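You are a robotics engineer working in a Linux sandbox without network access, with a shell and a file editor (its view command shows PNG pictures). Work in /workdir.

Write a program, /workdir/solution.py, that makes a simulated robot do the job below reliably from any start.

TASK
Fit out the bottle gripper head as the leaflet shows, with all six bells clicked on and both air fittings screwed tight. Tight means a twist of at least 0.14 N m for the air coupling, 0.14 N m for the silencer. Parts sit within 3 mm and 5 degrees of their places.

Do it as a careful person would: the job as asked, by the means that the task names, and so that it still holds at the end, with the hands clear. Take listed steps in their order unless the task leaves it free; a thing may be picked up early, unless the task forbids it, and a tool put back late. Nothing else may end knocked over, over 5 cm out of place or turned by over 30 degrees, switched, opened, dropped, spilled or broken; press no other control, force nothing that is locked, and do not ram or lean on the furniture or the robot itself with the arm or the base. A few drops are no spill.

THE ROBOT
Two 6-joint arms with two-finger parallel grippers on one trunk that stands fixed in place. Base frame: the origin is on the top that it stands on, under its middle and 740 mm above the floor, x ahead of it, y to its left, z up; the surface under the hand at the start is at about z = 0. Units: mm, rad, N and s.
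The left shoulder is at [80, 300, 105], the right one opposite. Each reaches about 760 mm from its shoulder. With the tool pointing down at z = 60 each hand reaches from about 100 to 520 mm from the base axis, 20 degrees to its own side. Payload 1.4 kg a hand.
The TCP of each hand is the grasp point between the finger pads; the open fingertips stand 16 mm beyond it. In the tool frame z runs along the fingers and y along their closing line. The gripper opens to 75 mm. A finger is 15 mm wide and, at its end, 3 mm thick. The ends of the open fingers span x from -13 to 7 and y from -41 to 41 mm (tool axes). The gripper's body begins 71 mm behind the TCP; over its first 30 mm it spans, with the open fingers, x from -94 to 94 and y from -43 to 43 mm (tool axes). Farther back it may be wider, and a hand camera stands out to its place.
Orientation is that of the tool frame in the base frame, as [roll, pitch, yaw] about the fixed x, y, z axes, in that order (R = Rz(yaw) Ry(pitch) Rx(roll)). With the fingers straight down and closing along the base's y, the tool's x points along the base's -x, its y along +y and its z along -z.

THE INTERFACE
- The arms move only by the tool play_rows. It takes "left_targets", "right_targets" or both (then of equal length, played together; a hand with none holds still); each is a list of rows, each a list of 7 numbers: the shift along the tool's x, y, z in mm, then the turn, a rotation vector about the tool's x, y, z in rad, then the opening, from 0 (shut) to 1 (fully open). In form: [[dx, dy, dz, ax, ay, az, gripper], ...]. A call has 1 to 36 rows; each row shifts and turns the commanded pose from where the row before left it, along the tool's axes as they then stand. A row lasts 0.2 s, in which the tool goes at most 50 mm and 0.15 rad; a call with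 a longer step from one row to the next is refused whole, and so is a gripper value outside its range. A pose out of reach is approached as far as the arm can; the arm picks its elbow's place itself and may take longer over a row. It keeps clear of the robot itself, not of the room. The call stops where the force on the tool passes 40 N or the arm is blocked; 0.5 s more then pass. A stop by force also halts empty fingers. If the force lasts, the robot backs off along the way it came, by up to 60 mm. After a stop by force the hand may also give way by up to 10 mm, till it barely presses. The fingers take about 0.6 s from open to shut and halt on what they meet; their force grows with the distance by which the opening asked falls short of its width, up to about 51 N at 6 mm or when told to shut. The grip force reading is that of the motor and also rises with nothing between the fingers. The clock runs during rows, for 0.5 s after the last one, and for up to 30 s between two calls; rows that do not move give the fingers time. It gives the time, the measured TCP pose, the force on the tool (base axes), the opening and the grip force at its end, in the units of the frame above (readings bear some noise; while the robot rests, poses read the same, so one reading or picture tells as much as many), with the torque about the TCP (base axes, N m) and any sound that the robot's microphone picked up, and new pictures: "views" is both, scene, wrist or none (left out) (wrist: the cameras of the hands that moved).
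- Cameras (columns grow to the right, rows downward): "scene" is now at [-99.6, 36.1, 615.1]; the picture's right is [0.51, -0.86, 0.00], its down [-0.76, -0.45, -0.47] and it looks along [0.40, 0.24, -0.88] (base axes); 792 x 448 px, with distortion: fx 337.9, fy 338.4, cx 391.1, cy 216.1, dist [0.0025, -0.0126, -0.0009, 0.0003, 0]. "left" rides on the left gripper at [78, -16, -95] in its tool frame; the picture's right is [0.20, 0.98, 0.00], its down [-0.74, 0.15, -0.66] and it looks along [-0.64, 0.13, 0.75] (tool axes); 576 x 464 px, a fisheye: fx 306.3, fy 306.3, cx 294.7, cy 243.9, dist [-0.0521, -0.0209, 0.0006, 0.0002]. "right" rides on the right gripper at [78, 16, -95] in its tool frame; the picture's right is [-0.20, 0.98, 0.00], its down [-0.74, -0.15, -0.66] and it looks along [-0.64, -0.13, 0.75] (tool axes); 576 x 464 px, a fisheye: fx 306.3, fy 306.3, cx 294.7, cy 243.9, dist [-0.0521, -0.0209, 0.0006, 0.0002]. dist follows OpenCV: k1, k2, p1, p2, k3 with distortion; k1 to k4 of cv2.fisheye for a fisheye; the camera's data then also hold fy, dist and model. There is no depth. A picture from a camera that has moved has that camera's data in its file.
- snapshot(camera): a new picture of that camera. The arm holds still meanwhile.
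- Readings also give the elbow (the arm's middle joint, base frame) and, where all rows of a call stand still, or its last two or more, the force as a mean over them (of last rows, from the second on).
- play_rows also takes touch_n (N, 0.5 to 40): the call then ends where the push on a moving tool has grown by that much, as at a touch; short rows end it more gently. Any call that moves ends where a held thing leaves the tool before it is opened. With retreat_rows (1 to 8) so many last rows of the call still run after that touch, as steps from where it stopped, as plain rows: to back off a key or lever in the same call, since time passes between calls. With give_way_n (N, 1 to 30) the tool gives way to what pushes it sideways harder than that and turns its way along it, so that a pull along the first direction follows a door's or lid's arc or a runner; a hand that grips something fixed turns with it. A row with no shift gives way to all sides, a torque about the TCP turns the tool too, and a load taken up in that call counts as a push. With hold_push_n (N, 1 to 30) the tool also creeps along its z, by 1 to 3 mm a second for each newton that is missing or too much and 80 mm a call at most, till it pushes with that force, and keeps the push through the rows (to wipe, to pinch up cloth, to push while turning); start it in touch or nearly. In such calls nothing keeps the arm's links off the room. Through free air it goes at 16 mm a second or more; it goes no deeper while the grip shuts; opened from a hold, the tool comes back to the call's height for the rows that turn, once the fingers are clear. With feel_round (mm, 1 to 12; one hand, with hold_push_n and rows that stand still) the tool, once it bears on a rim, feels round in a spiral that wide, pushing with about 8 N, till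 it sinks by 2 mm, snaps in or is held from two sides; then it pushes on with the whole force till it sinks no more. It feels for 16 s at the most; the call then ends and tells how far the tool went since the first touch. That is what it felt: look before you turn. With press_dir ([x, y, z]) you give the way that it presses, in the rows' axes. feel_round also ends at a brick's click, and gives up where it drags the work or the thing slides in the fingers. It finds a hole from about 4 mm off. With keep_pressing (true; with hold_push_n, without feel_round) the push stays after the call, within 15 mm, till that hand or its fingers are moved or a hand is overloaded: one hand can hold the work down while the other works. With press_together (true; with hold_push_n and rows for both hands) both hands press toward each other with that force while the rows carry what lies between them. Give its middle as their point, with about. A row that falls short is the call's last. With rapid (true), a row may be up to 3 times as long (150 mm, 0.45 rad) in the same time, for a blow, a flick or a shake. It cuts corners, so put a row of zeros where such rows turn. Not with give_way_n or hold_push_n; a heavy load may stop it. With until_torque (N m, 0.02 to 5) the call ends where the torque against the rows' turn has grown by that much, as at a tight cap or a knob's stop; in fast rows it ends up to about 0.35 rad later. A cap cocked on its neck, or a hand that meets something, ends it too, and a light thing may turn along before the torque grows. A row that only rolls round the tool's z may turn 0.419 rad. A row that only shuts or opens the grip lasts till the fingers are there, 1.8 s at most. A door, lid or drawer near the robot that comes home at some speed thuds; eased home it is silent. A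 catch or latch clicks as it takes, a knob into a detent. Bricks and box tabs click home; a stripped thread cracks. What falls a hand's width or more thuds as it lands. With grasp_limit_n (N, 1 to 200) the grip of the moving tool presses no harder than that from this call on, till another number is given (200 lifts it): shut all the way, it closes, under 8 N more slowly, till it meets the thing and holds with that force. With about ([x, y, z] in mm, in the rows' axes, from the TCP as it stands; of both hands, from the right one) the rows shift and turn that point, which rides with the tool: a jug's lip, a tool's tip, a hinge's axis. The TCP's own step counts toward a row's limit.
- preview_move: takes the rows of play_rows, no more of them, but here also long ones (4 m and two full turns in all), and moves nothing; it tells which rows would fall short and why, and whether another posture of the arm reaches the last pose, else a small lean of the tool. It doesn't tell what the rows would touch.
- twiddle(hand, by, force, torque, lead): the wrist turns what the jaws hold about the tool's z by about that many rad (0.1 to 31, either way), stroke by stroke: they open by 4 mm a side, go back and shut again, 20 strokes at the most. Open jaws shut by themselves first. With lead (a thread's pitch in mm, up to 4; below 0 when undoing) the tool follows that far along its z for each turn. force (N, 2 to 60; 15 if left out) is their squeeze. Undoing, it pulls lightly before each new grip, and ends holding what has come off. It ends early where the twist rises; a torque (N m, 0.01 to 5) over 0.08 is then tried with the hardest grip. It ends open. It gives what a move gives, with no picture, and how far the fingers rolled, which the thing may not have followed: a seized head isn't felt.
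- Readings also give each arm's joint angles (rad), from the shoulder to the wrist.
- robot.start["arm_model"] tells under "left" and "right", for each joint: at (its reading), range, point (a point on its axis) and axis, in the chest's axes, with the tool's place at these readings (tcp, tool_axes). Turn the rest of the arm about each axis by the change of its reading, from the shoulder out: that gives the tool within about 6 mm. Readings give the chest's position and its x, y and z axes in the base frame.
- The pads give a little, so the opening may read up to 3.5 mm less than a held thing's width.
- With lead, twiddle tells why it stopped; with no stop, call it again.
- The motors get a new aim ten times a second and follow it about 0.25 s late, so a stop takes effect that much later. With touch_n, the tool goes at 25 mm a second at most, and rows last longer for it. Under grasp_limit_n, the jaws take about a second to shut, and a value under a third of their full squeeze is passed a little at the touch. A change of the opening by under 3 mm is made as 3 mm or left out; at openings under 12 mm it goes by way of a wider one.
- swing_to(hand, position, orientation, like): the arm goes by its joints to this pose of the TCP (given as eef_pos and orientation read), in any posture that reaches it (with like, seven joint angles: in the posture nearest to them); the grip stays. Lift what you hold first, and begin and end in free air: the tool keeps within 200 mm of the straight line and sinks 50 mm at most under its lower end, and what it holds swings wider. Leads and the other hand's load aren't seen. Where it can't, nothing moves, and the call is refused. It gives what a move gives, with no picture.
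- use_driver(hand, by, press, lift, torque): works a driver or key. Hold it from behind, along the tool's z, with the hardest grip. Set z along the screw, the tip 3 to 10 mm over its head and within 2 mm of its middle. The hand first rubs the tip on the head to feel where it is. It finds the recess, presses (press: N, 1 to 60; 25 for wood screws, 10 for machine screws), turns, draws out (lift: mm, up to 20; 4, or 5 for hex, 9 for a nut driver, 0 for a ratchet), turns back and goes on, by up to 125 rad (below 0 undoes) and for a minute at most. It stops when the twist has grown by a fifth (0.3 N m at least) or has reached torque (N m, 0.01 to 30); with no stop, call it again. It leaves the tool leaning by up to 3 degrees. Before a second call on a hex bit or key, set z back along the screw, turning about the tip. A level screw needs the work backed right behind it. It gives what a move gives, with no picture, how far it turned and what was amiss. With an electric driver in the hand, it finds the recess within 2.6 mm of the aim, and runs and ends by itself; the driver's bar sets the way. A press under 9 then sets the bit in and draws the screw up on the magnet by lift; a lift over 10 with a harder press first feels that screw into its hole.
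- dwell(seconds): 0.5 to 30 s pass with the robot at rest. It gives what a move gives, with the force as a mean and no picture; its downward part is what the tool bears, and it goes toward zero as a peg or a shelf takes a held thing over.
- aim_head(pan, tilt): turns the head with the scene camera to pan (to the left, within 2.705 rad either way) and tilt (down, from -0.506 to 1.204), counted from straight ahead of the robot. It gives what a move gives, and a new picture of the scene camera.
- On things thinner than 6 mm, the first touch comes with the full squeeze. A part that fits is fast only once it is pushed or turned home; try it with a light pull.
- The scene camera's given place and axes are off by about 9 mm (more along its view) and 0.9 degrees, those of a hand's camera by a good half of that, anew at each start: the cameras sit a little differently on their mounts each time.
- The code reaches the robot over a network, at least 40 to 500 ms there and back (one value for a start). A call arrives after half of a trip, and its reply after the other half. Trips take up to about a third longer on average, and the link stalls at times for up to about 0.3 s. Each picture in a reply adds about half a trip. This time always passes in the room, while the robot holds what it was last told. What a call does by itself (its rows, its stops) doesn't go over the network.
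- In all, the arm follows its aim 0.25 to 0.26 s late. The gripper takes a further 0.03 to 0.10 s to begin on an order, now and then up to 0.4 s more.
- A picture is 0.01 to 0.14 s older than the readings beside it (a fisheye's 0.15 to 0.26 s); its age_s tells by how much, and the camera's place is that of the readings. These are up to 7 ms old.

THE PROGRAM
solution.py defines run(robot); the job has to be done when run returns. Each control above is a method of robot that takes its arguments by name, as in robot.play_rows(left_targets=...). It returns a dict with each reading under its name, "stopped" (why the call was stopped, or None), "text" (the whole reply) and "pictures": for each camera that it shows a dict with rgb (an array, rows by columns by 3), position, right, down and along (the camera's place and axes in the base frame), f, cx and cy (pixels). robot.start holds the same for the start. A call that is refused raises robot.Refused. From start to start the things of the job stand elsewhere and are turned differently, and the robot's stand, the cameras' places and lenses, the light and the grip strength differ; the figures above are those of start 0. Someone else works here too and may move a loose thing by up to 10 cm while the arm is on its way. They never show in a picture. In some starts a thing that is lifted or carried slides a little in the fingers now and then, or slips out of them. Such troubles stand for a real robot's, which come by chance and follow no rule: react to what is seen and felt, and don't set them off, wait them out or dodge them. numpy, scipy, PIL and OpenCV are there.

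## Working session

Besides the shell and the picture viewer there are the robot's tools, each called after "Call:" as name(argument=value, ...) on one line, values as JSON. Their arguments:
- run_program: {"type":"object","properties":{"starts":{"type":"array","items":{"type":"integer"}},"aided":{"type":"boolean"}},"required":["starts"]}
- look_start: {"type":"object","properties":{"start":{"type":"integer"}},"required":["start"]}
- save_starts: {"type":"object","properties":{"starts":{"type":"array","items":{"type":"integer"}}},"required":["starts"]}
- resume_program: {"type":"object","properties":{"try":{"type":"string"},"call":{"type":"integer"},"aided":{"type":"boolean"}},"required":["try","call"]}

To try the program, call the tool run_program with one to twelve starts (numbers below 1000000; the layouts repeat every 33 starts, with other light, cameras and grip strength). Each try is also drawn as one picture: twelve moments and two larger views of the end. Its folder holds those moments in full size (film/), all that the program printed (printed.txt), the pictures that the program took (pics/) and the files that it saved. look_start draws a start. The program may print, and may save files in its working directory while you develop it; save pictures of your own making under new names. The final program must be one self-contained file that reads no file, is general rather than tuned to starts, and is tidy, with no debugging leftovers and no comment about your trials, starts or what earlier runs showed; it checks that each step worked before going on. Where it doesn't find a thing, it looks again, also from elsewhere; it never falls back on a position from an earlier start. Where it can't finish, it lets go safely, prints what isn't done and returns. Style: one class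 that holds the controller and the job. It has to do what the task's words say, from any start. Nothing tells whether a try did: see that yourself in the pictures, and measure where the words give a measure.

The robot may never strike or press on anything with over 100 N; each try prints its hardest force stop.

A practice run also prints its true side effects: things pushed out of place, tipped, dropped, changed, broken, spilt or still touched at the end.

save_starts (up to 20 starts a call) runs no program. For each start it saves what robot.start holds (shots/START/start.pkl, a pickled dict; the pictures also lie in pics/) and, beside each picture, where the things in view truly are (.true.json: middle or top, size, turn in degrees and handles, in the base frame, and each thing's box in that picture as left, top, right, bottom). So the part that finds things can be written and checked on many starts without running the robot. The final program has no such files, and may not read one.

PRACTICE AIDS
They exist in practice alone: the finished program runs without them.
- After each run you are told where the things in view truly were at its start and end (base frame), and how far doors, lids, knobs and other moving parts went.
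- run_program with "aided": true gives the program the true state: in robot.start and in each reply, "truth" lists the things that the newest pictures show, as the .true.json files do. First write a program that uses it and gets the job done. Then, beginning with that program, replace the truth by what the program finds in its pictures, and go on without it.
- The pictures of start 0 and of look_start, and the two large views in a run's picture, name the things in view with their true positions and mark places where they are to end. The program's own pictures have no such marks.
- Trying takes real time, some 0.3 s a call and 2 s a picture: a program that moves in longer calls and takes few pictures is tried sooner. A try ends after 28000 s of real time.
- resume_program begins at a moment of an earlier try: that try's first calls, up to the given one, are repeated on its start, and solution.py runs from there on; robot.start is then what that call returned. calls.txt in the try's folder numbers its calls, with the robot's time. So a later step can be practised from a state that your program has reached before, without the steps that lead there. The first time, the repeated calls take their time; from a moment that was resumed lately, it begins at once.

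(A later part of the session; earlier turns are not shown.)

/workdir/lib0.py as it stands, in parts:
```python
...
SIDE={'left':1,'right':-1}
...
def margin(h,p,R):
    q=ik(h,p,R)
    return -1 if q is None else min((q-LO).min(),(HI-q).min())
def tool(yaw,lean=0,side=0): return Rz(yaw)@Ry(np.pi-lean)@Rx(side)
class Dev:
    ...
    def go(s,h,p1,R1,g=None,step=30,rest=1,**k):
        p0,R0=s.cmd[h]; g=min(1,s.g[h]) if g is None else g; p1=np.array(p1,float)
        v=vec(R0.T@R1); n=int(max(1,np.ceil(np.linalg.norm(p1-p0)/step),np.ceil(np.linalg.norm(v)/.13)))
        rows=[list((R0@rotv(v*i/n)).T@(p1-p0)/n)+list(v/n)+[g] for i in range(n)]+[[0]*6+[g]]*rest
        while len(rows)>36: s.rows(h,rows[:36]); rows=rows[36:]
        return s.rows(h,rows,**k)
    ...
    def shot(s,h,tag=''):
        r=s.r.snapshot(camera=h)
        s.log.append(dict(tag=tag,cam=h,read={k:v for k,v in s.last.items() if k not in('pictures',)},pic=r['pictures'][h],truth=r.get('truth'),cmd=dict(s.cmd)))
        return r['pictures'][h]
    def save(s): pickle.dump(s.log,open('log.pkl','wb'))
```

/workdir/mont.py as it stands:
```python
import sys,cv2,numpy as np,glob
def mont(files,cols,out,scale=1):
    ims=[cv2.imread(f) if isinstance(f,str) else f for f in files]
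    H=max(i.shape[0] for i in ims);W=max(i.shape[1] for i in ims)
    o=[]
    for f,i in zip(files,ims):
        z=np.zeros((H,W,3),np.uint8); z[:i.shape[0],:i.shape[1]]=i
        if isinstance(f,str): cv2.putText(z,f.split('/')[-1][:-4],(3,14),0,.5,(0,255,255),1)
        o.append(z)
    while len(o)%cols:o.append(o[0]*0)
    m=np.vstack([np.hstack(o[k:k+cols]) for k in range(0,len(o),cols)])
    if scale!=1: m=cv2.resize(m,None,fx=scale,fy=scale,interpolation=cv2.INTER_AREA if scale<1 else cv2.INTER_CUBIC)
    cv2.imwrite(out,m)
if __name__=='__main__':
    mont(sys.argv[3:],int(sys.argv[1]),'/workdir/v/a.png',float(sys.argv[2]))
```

View /workdir/v/a.png

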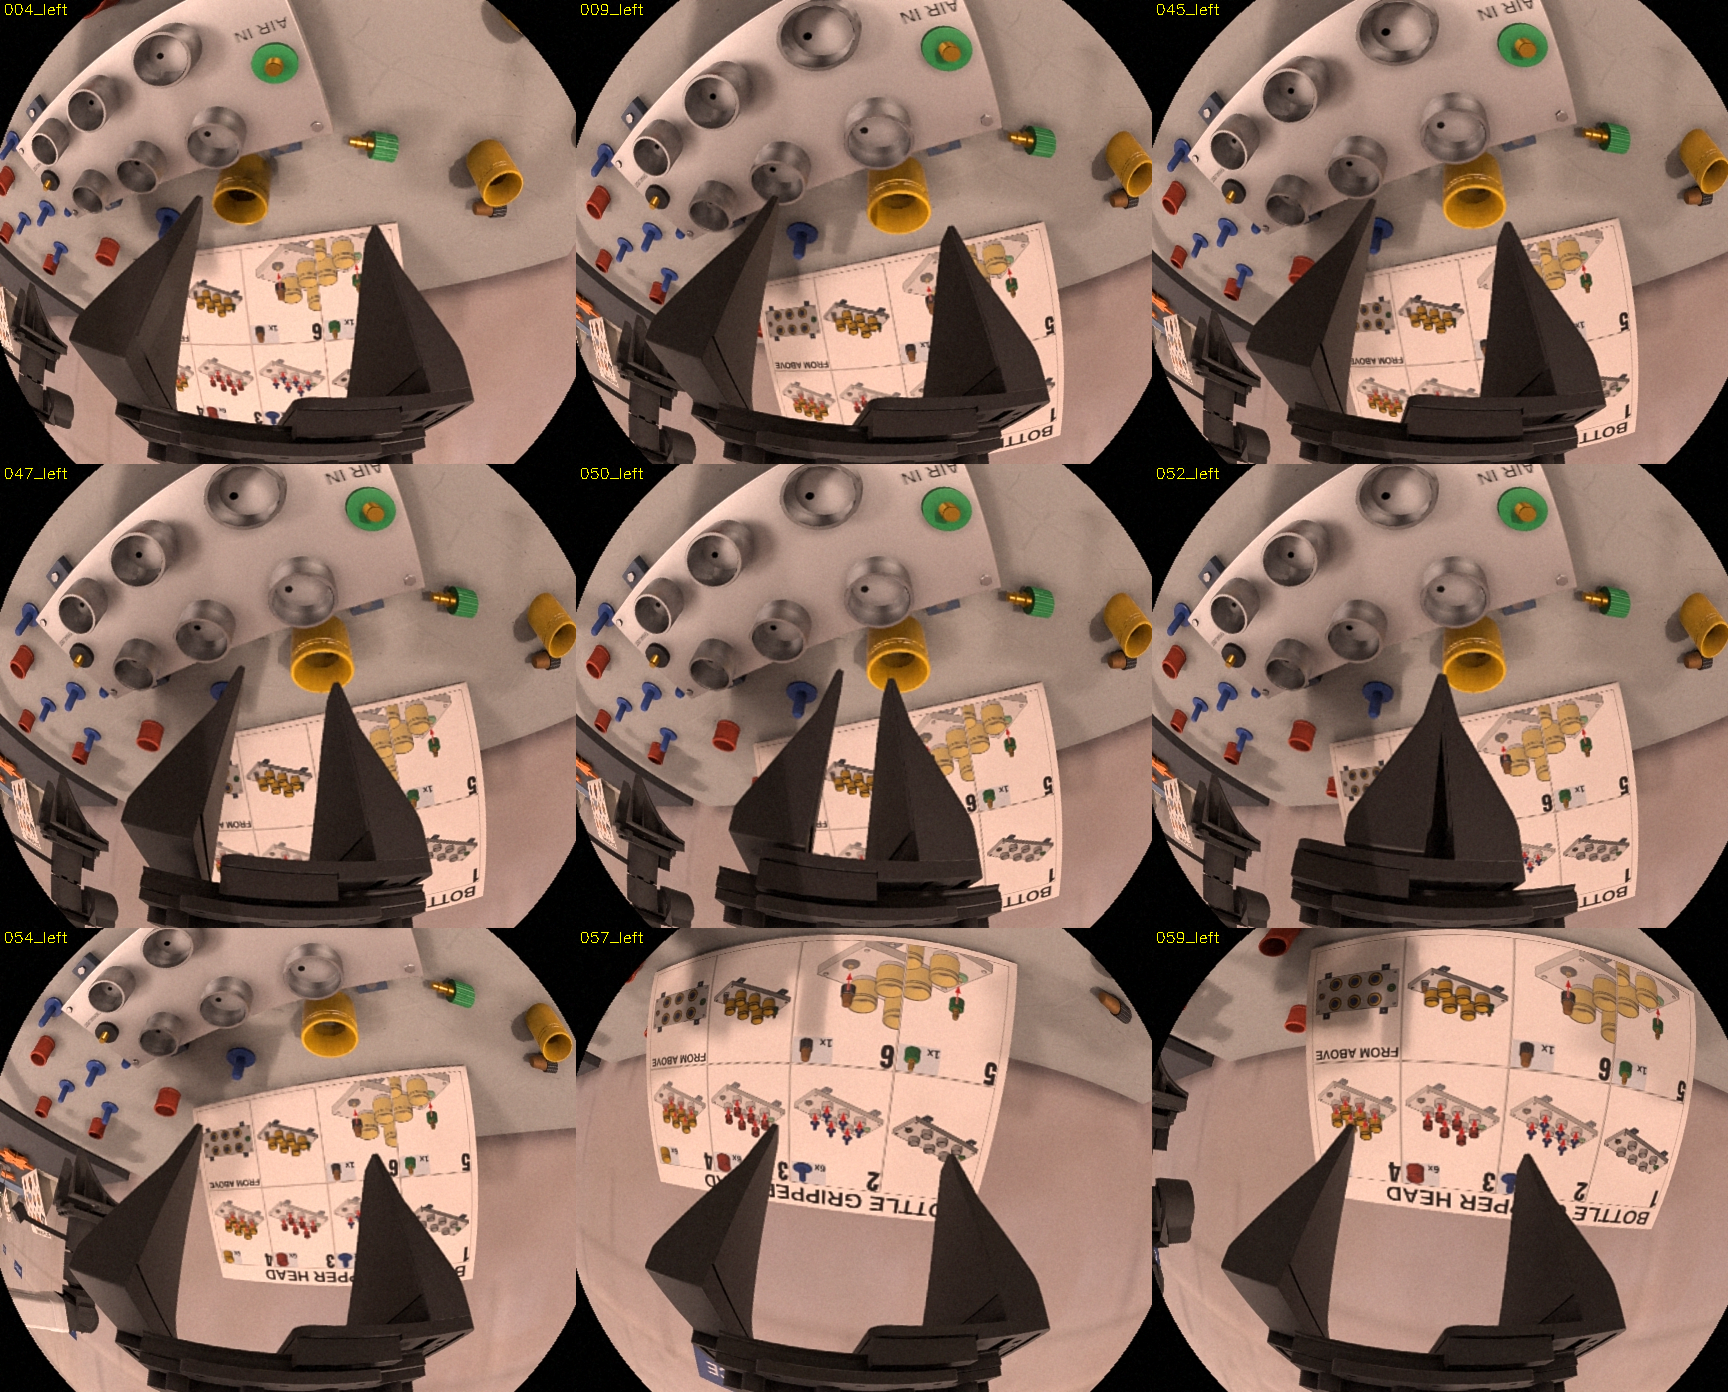

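View /workdir/runs/004_start5/film.png

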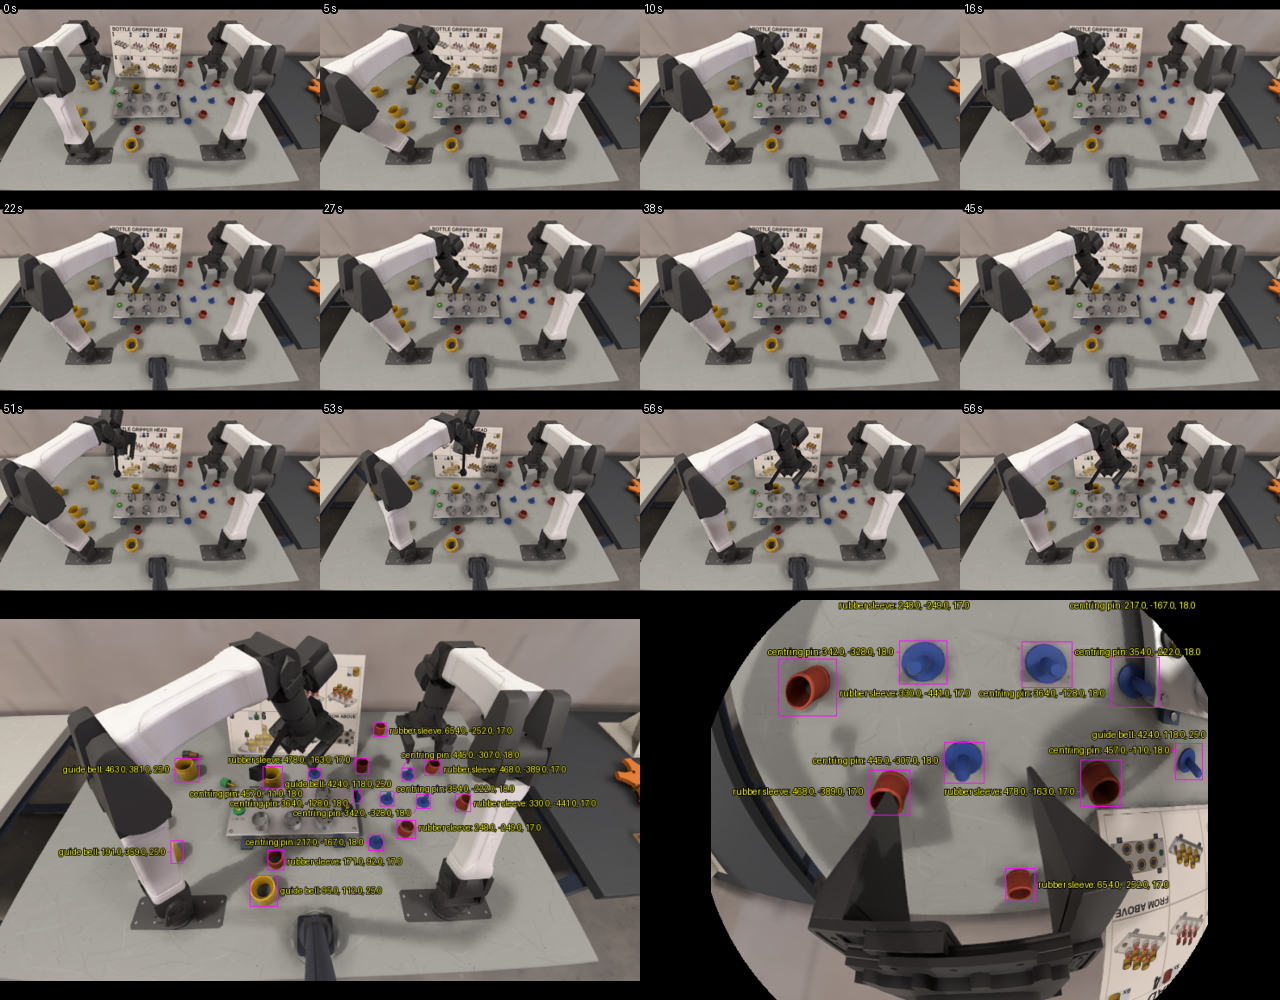

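```bash
cd /workdir; ls runs/004_start5/film; head -8 runs/004_start5/calls.txt | cut -c1-250; python3 - <<'E'
import pickle
L=pickle.load(open('/workdir/runs/004_start5/log.pkl','rb'))
print(L[1]['truth'])
print(L[1]['read'].keys())
print({k:v for k,v in L[1]['pic'].items() if k!='rgb'})
E
```

```text
00_0s.png
01_5s.png
02_10s.png
03_16s.png
04_22s.png
05_27s.png
06_38s.png
07_45s.png
08_51s.png
09_53s.png
10_56s.png
11_56s.png
1 1.0 s play_rows
2 2.1 s play_rows
3 4.0 s play_rows
4 4.2 s snapshot
5 5.4 s play_rows
6 6.5 s play_rows
7 8.0 s play_rows
8 8.2 s snapshot
[{'name': 'centring pin', 'centre': [217.0, -167.0, 18.0], 'size': [38.0, 38.0, 36.0], 'yaw': -124.0, 'tilt': 0, 'foot_top_z': [0.0, 36.0]}, {'name': 'rubber sleeve', 'centre': [171.0, 92.0, 17.0], 'size': [38.0, 38.0, 34.0], 'yaw': -107.0, 'tilt': 0, 'foot_top_z': [0.0, 34.0]}, {'name': 'centring pin', 'centre': [457.0, -11.0, 18.0], 'size': [38.0, 38.0, 36.0], 'yaw': 122.0, 'tilt': 0, 'foot_top_z': [0.0, 36.0]}, {'name': 'rubber sleeve', 'centre': [330.0, -441.0, 17.0], 'size': [38.0, 38.0, 34.0], 'yaw': 121.0, 'tilt': 0, 'foot_top_z': [0.0, 34.0]}, {'name': 'centring pin', 'centre': [342.0, -328.0, 18.0], 'size': [38.0, 38.0, 36.0], 'yaw': -24.0, 'tilt': 0, 'foot_top_z': [0.0, 36.0]}, {'name': 'rubber sleeve', 'centre': [654.0, -252.0, 17.0], 'size': [38.0, 38.0, 34.0], 'yaw': -176.0, 'tilt': 0, 'foot_top_z': [0.0, 34.0]}, {'name': 'centring pin', 'centre': [354.0, -222.0, 18.0], 'size': [38.0, 38.0, 36.0], 'yaw': -21.0, 'tilt': 0, 'foot_top_z': [0.0, 36.0]}, {'name': 'rubber sleeve', 'centre': [248.0, -249.0, 17.0], 'size': [38.0, 38.0, 34.0], 'yaw': 153.0, 'tilt': 0, 'foot_top_z': [0.0, 34.0]}, {'name': 'centring pin', 'centre': [445.0, -307.0, 18.0], 'size': [38.0, 38.0, 36.0], 'yaw': -124.0, 'tilt':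 0, 'foot_top_z': [0.0, 36.0]}, {'name': 'rubber sleeve', 'centre': [478.0, -163.0, 17.0], 'size': [38.0, 38.0, 34.0], 'yaw': -95.0, 'tilt': 0, 'foot_top_z': [0.0, 34.0]}, {'name': 'centring pin', 'centre': [364.0, -128.0, 18.0], 'size': [38.0, 38.0, 36.0], 'yaw': -150.0, 'tilt': 0, 'foot_top_z': [0.0, 36.0]}, {'name': 'rubber sleeve', 'centre': [468.0, -389.0, 17.0], 'size': [38.0, 38.0, 34.0], 'yaw': 96.0, 'tilt': 0, 'foot_top_z': [0.0, 34.0]}, {'name': 'guide bell', 'centre': [463.0, 381.0, 25.0], 'size': [54.0, 54.0, 50.0], 'yaw': -48.0, 'tilt': 0, 'foot_top_z': [0.0, 50.0]}, {'name': 'guide bell', 'centre': [95.0, 112.0, 25.0], 'size': [54.0, 54.0, 50.0], 'yaw': 81.0, 'tilt': 0, 'foot_top_z': [0.0, 50.0]}, {'name': 'guide bell', 'centre': [274.0, 424.0, 25.0], 'size': [54.0, 54.0, 50.0], 'yaw': -103.0, 'tilt': 0, 'foot_top_z': [0.0, 50.0]}, {'name': 'guide bell', 'centre': [424.0, 118.0, 25.0], 'size': [54.0, 54.0, 50.0], 'yaw': 129.0, 'tilt': 0, 'foot_top_z': [0.0, 50.0]}]
dict_keys(['stopped', 'text', 'time', 'left_eef_pos', 'left_orientation', 'left_wrist_force', 'left_torque', 'left_width', 'left_finger_force', 'left_joint angles', 'left_elbow', 'right_eef_pos', 'right_orientation', 'right_wrist_force', 'right_torque', 'right_width', 'right_finger_force', 'right_joint angles', 'right_elbow', "left joints allow a turn about the tool's z of", 'chest position', 'chest axes', 'head pan, tilt', 'truth'])
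{'position': array([242.7, 173.5, 229. ]), 'right': array([ 0.3955,  0.9175, -0.0434]), 'down': array([ 0.5772, -0.2115,  0.7887]), 'along': array([ 0.7144, -0.337 , -0.6132]), 'f': 306.3, 'cx': 294.7, 'cy': 243.9, 'fy': 306.3, 'dist': array([-0.0521, -0.0209,  0.0006,  0.0002]), 'model': 'fisheye', 'age_s': 0.186}
```

```bash
cd /workdir; cat > e2.py <<'E'
def run(robot):
    d=Dev(robot); h='right'
    def at(h,p,yaw,lean,side=0,tag='',g=None):
        R=tool(yaw,lean,side)
        if margin(h,np.array(p,float),R)<0.02: print('skip',p,yaw,lean); return
        d.go(h,p,R,g=g,rest=2); d.shot(h,tag)
    at(h,[445,-307,90],0,.2,tag='pin'); at(h,[445,-307,45],0,.2,tag='pin'); at(h,[440,-307,60],0,.7,tag='pin');at(h,[440,-307,110],0,.3,tag='pin')
    at(h,[330,-441,100],-.4,0,tag='sleeve'); at(h,[330,-441,50],-.4,0,tag='sleeve');at(h,[380,-462,60],-.4,0,tag='sleeve'); at(h,[320,-437,60],-.4,.7,tag='sleeve')
    at(h,[330,-400,150],-.4,.2)
    h='left'
    at(h,[463,381,110],.2,.2,tag='bell'); at(h,[463,381,70],.2,.1,tag='bell'); at(h,[520,393,85],.2,.2,tag='bell'); at(h,[450,378,80],.2,.7,tag='bell')
    at(h,[400,290,120],0,.2); at(h,[410,260,45],0,0,tag='coup'); at(h,[400,260,140],0,.2)
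    rng=np.random.default_rng(0)
    for h in ('left','right'):
        s=SIDE[h]; n=0
        while n<22:
            p=np.array([rng.uniform(260,400),40+s*rng.uniform(-60,170),rng.uniform(125,200)])
            yaw=np.arctan2(p[1]-300*s,p[0]-60)+rng.uniform(-1.3,1.3); lean=rng.uniform(-.1,.4)
            if margin(h,p,tool(yaw,lean))<.05: continue
            n+=1; at(h,p,yaw,lean,tag='plate')
        at(h,[330,300*s,170],0,.2)
    d.shot('scene')
    at('right',[330,-60,200],0.7,.5); at('left',[330,150,200],-1.2,.9,tag='hand'); d.shot('right','hand'); d.shot('scene')
    d.save()
E
cat lib0.py e2.py > solution.py
```

```text
(no output)
```

Call:
run_program(starts=[5], aided=true)

```text
start 5: the program ran to its end; ended at 181 s after 131 calls; force stops 0; side effects: none; picture: runs/005_start5/film.png
truly, at the start (base frame, mm): centring pin middle [217.0, -167.0, 18.0], turned -124.0 degrees; rubber sleeve middle [171.0, 92.0, 17.0], turned -107.0 degrees; centring pin middle [457.0, -11.0, 18.0], turned 122.0 degrees; rubber sleeve middle [330.0, -441.0, 17.0], turned 121.0 degrees; centring pin middle [342.0, -328.0, 18.0], turned -24.0 degrees; rubber sleeve middle [654.0, -252.0, 17.0], turned -176.0 degrees; centring pin middle [354.0, -222.0, 18.0], turned -21.0 degrees; rubber sleeve middle [248.0, -249.0, 17.0], turned 153.0 degrees; centring pin middle [445.0, -307.0, 18.0], turned -124.0 degrees; rubber sleeve middle [478.0, -163.0, 17.0], turned -95.0 degrees; centring pin middle [364.0, -128.0, 18.0], turned -150.0 degrees; rubber sleeve middle [468.0, -389.0, 17.0], turned 96.0 degrees; guide bell middle [463.0, 381.0, 25.0], turned -48.0 degrees; guide bell middle [95.0, 112.0, 25.0], turned 81.0 degrees; guide bell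 middle [274.0, 424.0, 25.0], turned -103.0 degrees; guide bell middle [424.0, 118.0, 25.0], turned 129.0 degrees
truly, at the end (base frame, mm): centring pin middle [217.0, -167.0, 18.0], turned -124.0 degrees; rubber sleeve middle [171.0, 92.0, 17.0], turned -107.0 degrees; centring pin middle [457.0, -11.0, 18.0], turned 122.0 degrees; rubber sleeve middle [330.0, -441.0, 17.0], turned 121.0 degrees; centring pin middle [342.0, -328.0, 18.0], turned -24.0 degrees; rubber sleeve middle [654.0, -252.0, 17.0], turned -176.0 degrees; centring pin middle [354.0, -222.0, 18.0], turned -21.0 degrees; rubber sleeve middle [248.0, -249.0, 17.0], turned 153.0 degrees; centring pin middle [445.0, -307.0, 18.0], turned -124.0 degrees; rubber sleeve middle [478.0, -163.0, 17.0], turned -95.0 degrees; centring pin middle [364.0, -128.0, 18.0], turned -150.0 degrees; rubber sleeve middle [468.0, -389.0, 17.0], turned 96.0 degrees; guide bell middle [463.0, 381.0, 25.0], turned -48.0 degrees; guide bell middle [95.0, 112.0, 25.0], turned 81.0 degrees; guide bell middle [274.0, 424.0, 25.0], turned -103.0 degrees; guide bell middle [424.0, 118.0, 25.0], turned 129.0 degrees
```

```bash
cd /workdir; cat runs/005_start5/printed.txt; python3 - <<'E'
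import pickle,cv2,numpy as np
from mont import mont
L=pickle.load(open('/workdir/runs/005_start5/log.pkl','rb'))
print([(i,l['tag']) for i,l in enumerate(L)])
ims=[L[i]['pic']['rgb'][:,:,::-1].copy() for i in (1,2,5,6,7,10,11,12,14)]
mont([i[0:330,120:460] for i in ims],3,'v/a.png',1.6)
mont([L[i]['pic']['rgb'][:,:,::-1].copy() for i in (-3,-2,-1,-5)],2,'v/b.png',1)
E
```

```text
[(0, 'pin'), (1, 'pin'), (2, 'pin'), (3, 'pin'), (4, 'sleeve'), (5, 'sleeve'), (6, 'sleeve'), (7, 'sleeve'), (8, ''), (9, 'bell'), (10, 'bell'), (11, 'bell'), (12, 'bell'), (13, ''), (14, 'coup'), (15, ''), (16, 'plate'), (17, 'plate'), (18, 'plate'), (19, 'plate'), (20, 'plate'), (21, 'plate'), (22, 'plate'), (23, 'plate'), (24, 'plate'), (25, 'plate'), (26, 'plate'), (27, 'plate'), (28, 'plate'), (29, 'plate'), (30, 'plate'), (31, 'plate'), (32, 'plate'), (33, 'plate'), (34, 'plate'), (35, 'plate'), (36, 'plate'), (37, 'plate'), (38, ''), (39, 'plate'), (40, 'plate'), (41, 'plate'), (42, 'plate'), (43, 'plate'), (44, 'plate'), (45, 'plate'), (46, 'plate'), (47, 'plate'), (48, 'plate'), (49, 'plate'), (50, 'plate'), (51, 'plate'), (52, 'plate'), (53, 'plate'), (54, 'plate'), (55, 'plate'), (56, 'plate'), (57, 'plate'), (58, 'plate'), (59, 'plate'), (60, 'plate'), (61, ''), (62, ''), (63, ''), (64, 'hand'), (65, 'hand'), (66, '')]
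```

View /workdir/v/a.png

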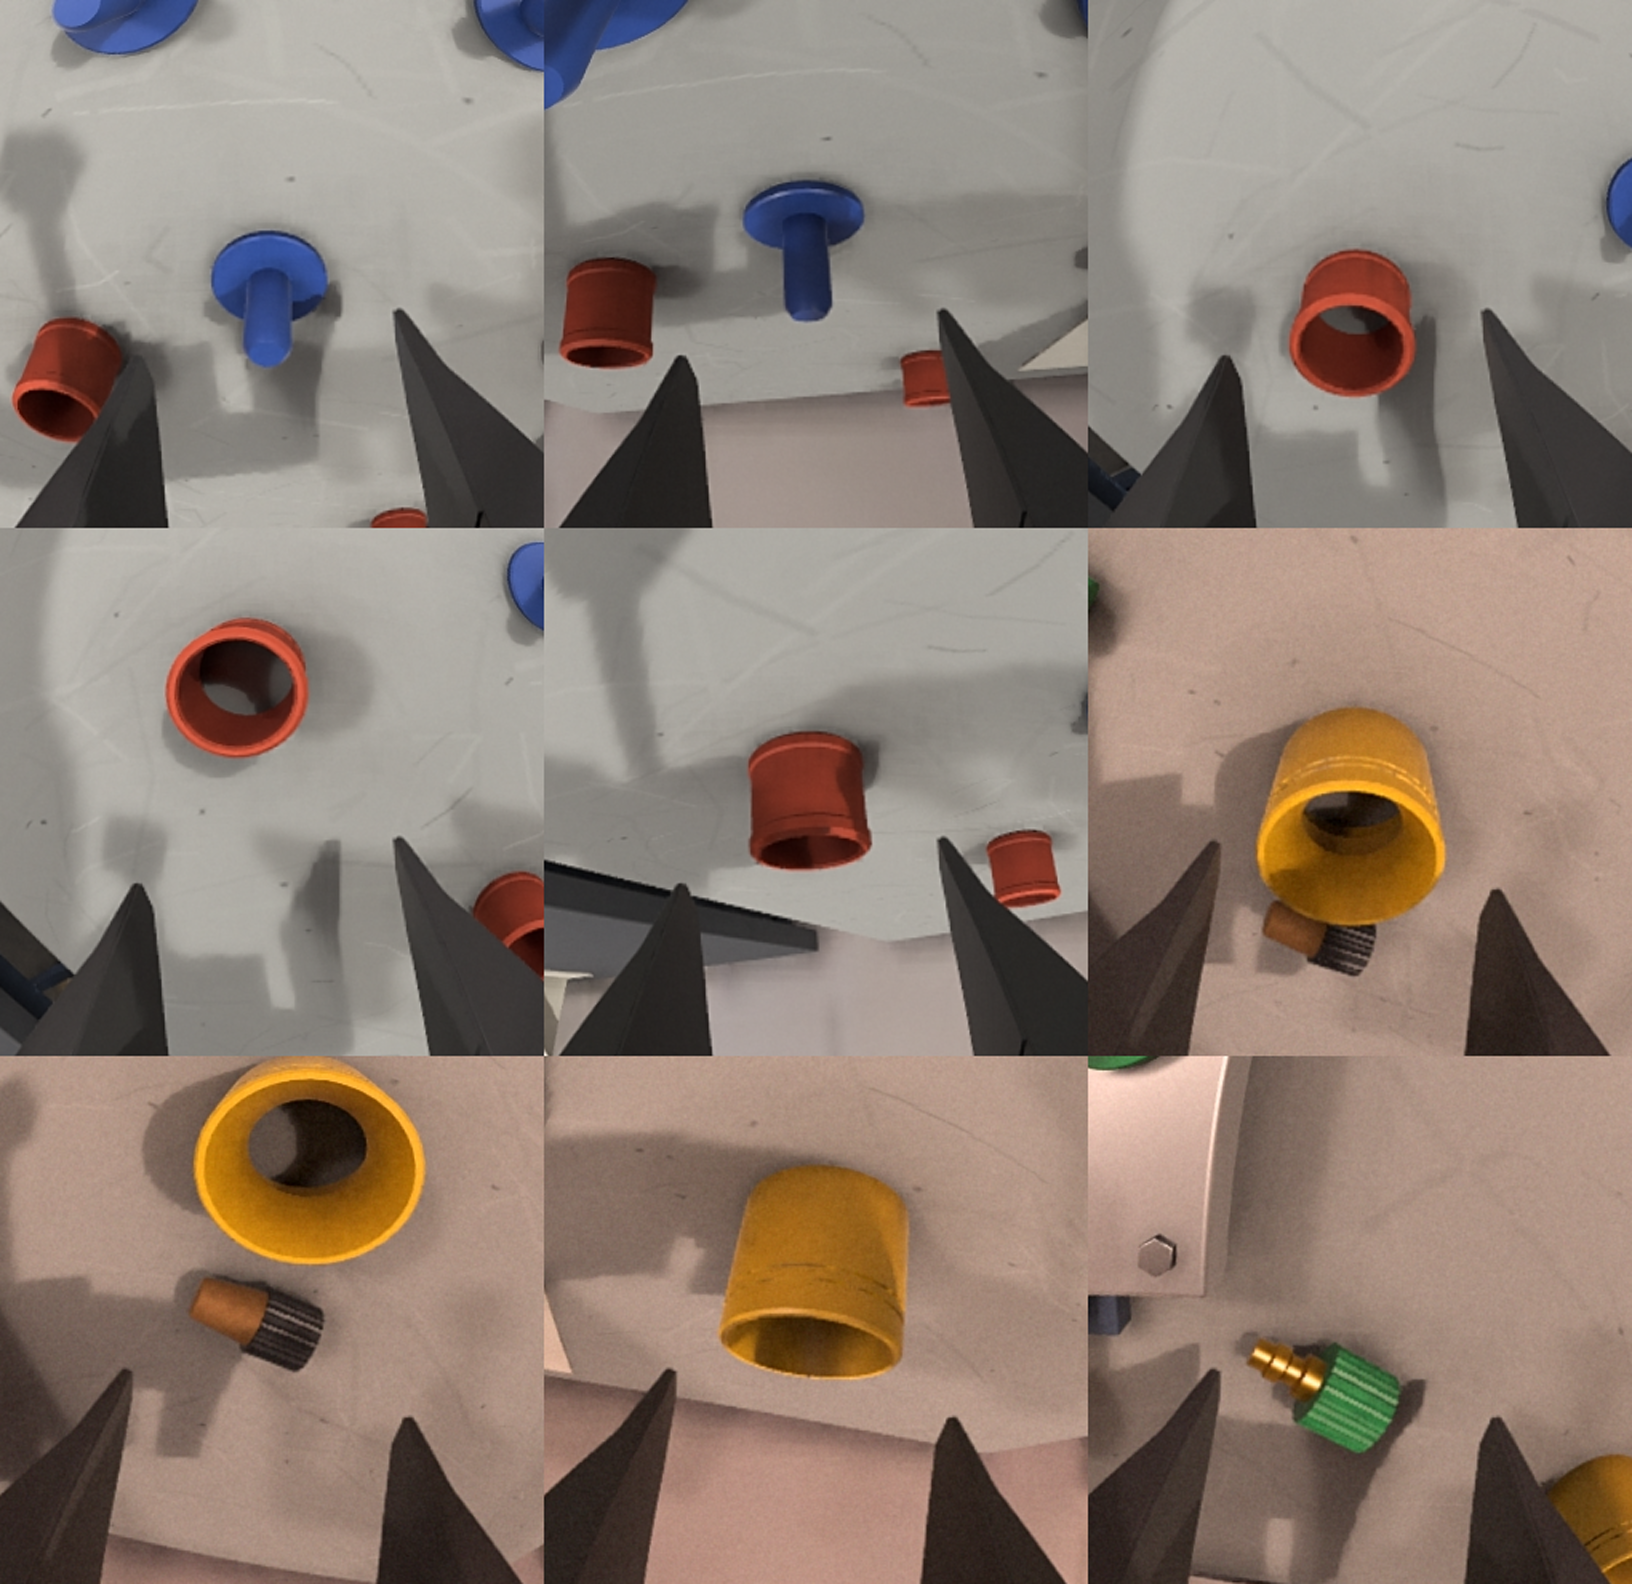

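View /workdir/v/b.png

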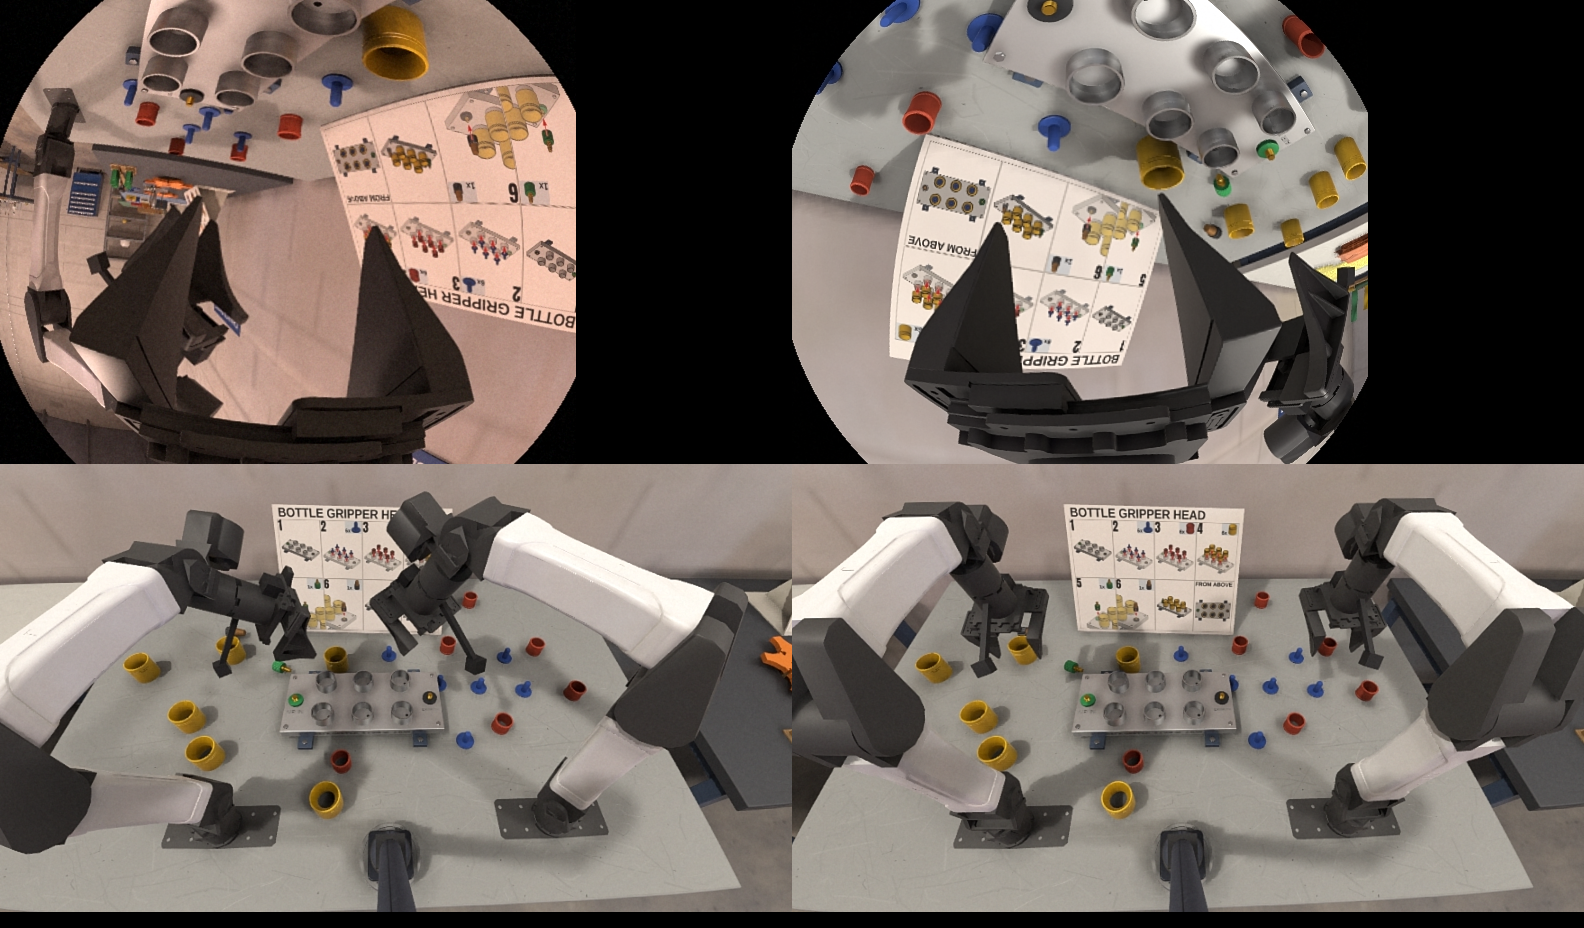

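```bash
cd /workdir; python3 - <<'E'
import pickle,cv2,numpy as np
from mont import mont
L=pickle.load(open('/workdir/runs/005_start5/log.pkl','rb'))
mont([L[i]['pic']['rgb'][:330,:,::-1].copy() for i in (17,20,25,41,45,50)],2,'v/a.png',1.5)
E
```

```text
(no output)
```

View /workdir/v/a.png

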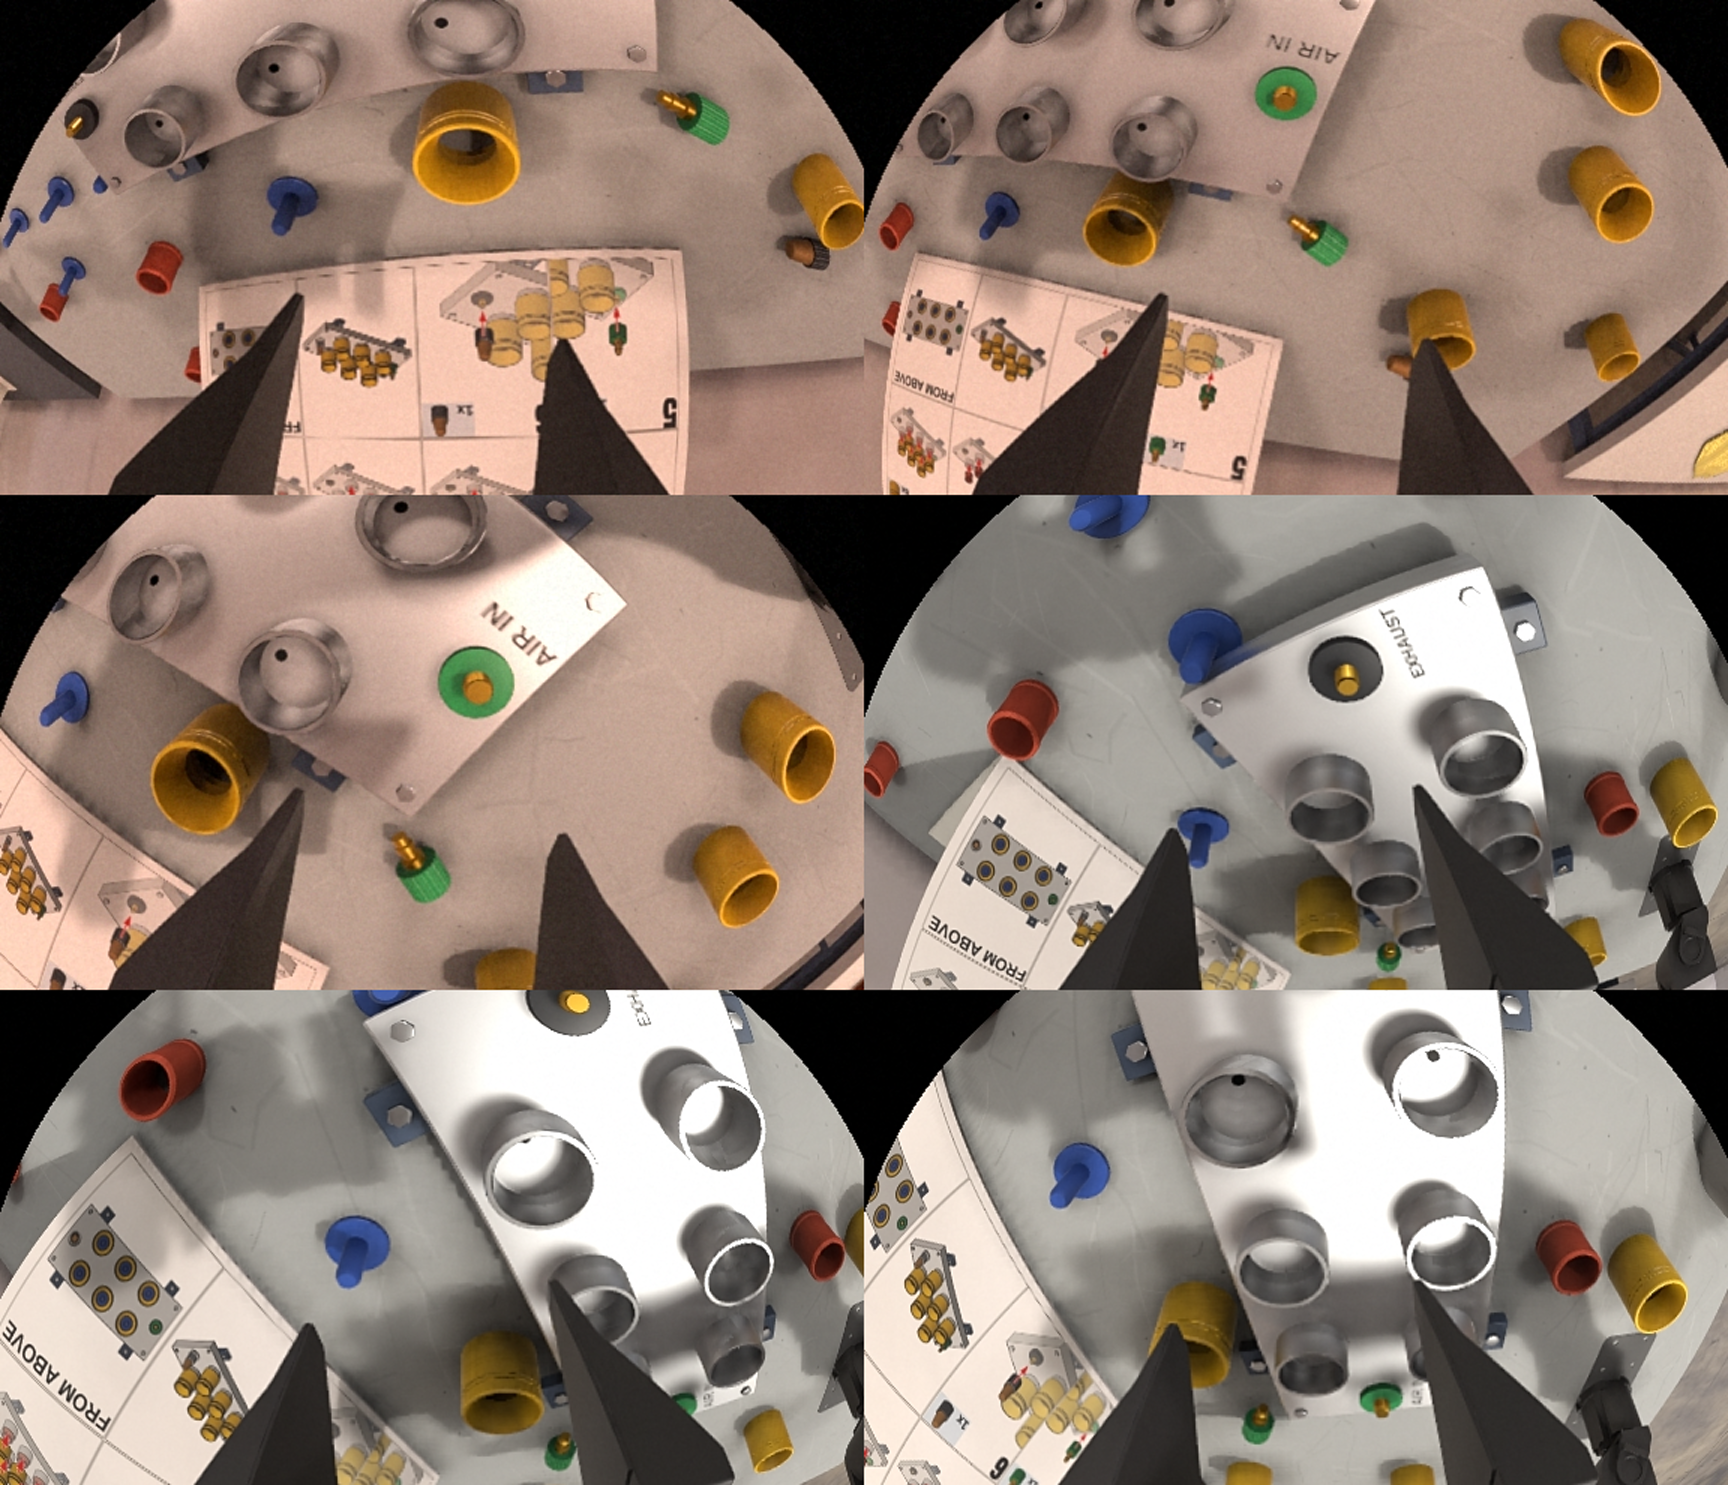

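```bash
cd /workdir; cat > vis0.py <<'E'
from lib0 import *
from scipy import ndimage as ndi
class View:
    def __init__(s,pic):
        s.pic=pic; s.rgb=pic['rgb']; s.H,s.W=s.rgb.shape[:2]
        u,_,vt=np.linalg.svd(np.column_stack([pic['right'],pic['down'],pic['along']])); s.R=u@vt; s.c=np.array(pic['position'],float)
        s.f=np.array([pic['f'],pic.get('fy',pic['f'])]); s.o=np.array([pic['cx'],pic['cy']]); s.k=np.array(pic['dist']); s.fish=pic['model']=='fisheye'
        im=s.rgb.astype(np.float32)
        s.valid=ndi.binary_erosion(~s.border(im),iterations=3,border_value=0)
        px=im[s.valid][::7]; px=px[(px.min(1)>60)&(px.max(1)<245)]
        w=np.median(px/px.mean(1,keepdims=True),0); im=im/w.astype(np.float32); s.im=im
        r,g,b=cv2.split(cv2.GaussianBlur(im,(0,0),.6))
        s.ch={'lum':(r+g+b)/3,'pin':b-(r+g)/2,'sleeve':r-(g+b)/2,'bell':(r+g)/2-b,'green':g-(r+b)/2}
    def border(s,im):
        if not s.fish: return np.zeros(im.shape[:2],bool)
        v,u=np.mgrid[:s.H,:s.W]
        return np.hypot(u-s.o[0],v-s.o[1])>s.f[0]*.985
    def pix(s,P):
        k=s.k
        if s.fish:
            r=np.hypot(P[...,0],P[...,1])+1e-9; t=np.minimum(np.arctan2(r,P[...,2]),1.35); t2=t*t
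            return P[...,:2]*(t*(1+t2*(k[0]+t2*(k[1]+t2*(k[2]+t2*k[3]))))/r)[...,None]*s.f+s.o
        z=np.maximum(P[...,2],1e-3); x=np.clip(P[...,0]/z,-1.7,1.7); y=np.clip(P[...,1]/z,-1.2,1.2); r2=x*x+y*y; d=1+r2*(k[0]+r2*(k[1]+r2*k[4]))
        return np.stack([x*d+2*k[2]*x*y+k[3]*(r2+2*x*x),y*d+k[2]*(r2+2*y*y)+2*k[3]*x*y],-1)*s.f+s.o
    def proj(s,P): return s.pix((P-s.c)@s.R)
    def ray(s,uv):
        K=np.array([[s.f[0],0,s.o[0]],[0,s.f[1],s.o[1]],[0,0,1]]); uv=np.array(uv,float).reshape(-1,1,2)
        x=(cv2.fisheye.undistortPoints if s.fish else cv2.undistortPoints)(uv,K,s.k).reshape(-1,2)
        d=np.column_stack([x,np.ones(len(x))]); return d/np.linalg.norm(d,axis=1,keepdims=True)
    def ground(s,uv,z):
        d=s.ray(uv)@s.R.T; return s.c+d*((z-s.c[2])/d[:,2])[:,None]
    def masks(s):
        hsv=cv2.cvtColor(cv2.GaussianBlur(s.im,(0,0),.7)/255,cv2.COLOR_RGB2HSV); h,sa,v=cv2.split(hsv)
        ok=s.valid&(v*sa>.07)
        return {'pin':ok&(h>205)&(h<240)&(sa>.5),'sleeve':ok&((h<18)|(h>350))&(sa>.55),'bell':ok&(h>33)&(h<60)&(sa>.6),'green':ok&(h>110)&(h<170)&(sa>.4)}
E
python3 - <<'E'
from vis0 import *
from mont import mont
L=pickle.load(open('/workdir/runs/005_start5/log.pkl','rb'))
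o=[]
for i in (20,45,62):
    v=View(L[i]['pic']); im=np.clip(v.im,0,255).astype(np.uint8)[:,:,::-1].copy()
    for t in L[i]['truth']:
        c=np.array(t['centre']); u=v.proj(c); cv2.circle(im,tuple(u.astype(int)),3,(255,0,255),-1)
    m=np.zeros_like(im); m[~v.valid]=60
    for (k,a),c in zip(v.masks().items(),[(255,0,0),(0,0,255),(0,255,255),(0,255,0)]): m[a]=c
    o+=[im,m]
    print([ (int(np.hypot(*(np.array([x,y])-v.o)))) for y in (0,100,400) for x in [np.argmax(v.rgb[y].max(1)>25)]], v.f)
mont(o,2,'v/a.png',.8)
E
```

```text
[310, 310, 310] [306.3 306.3]
[310, 310, 310] [306.3 306.3]
[446, 407, 432] [315.4 315.8]
```

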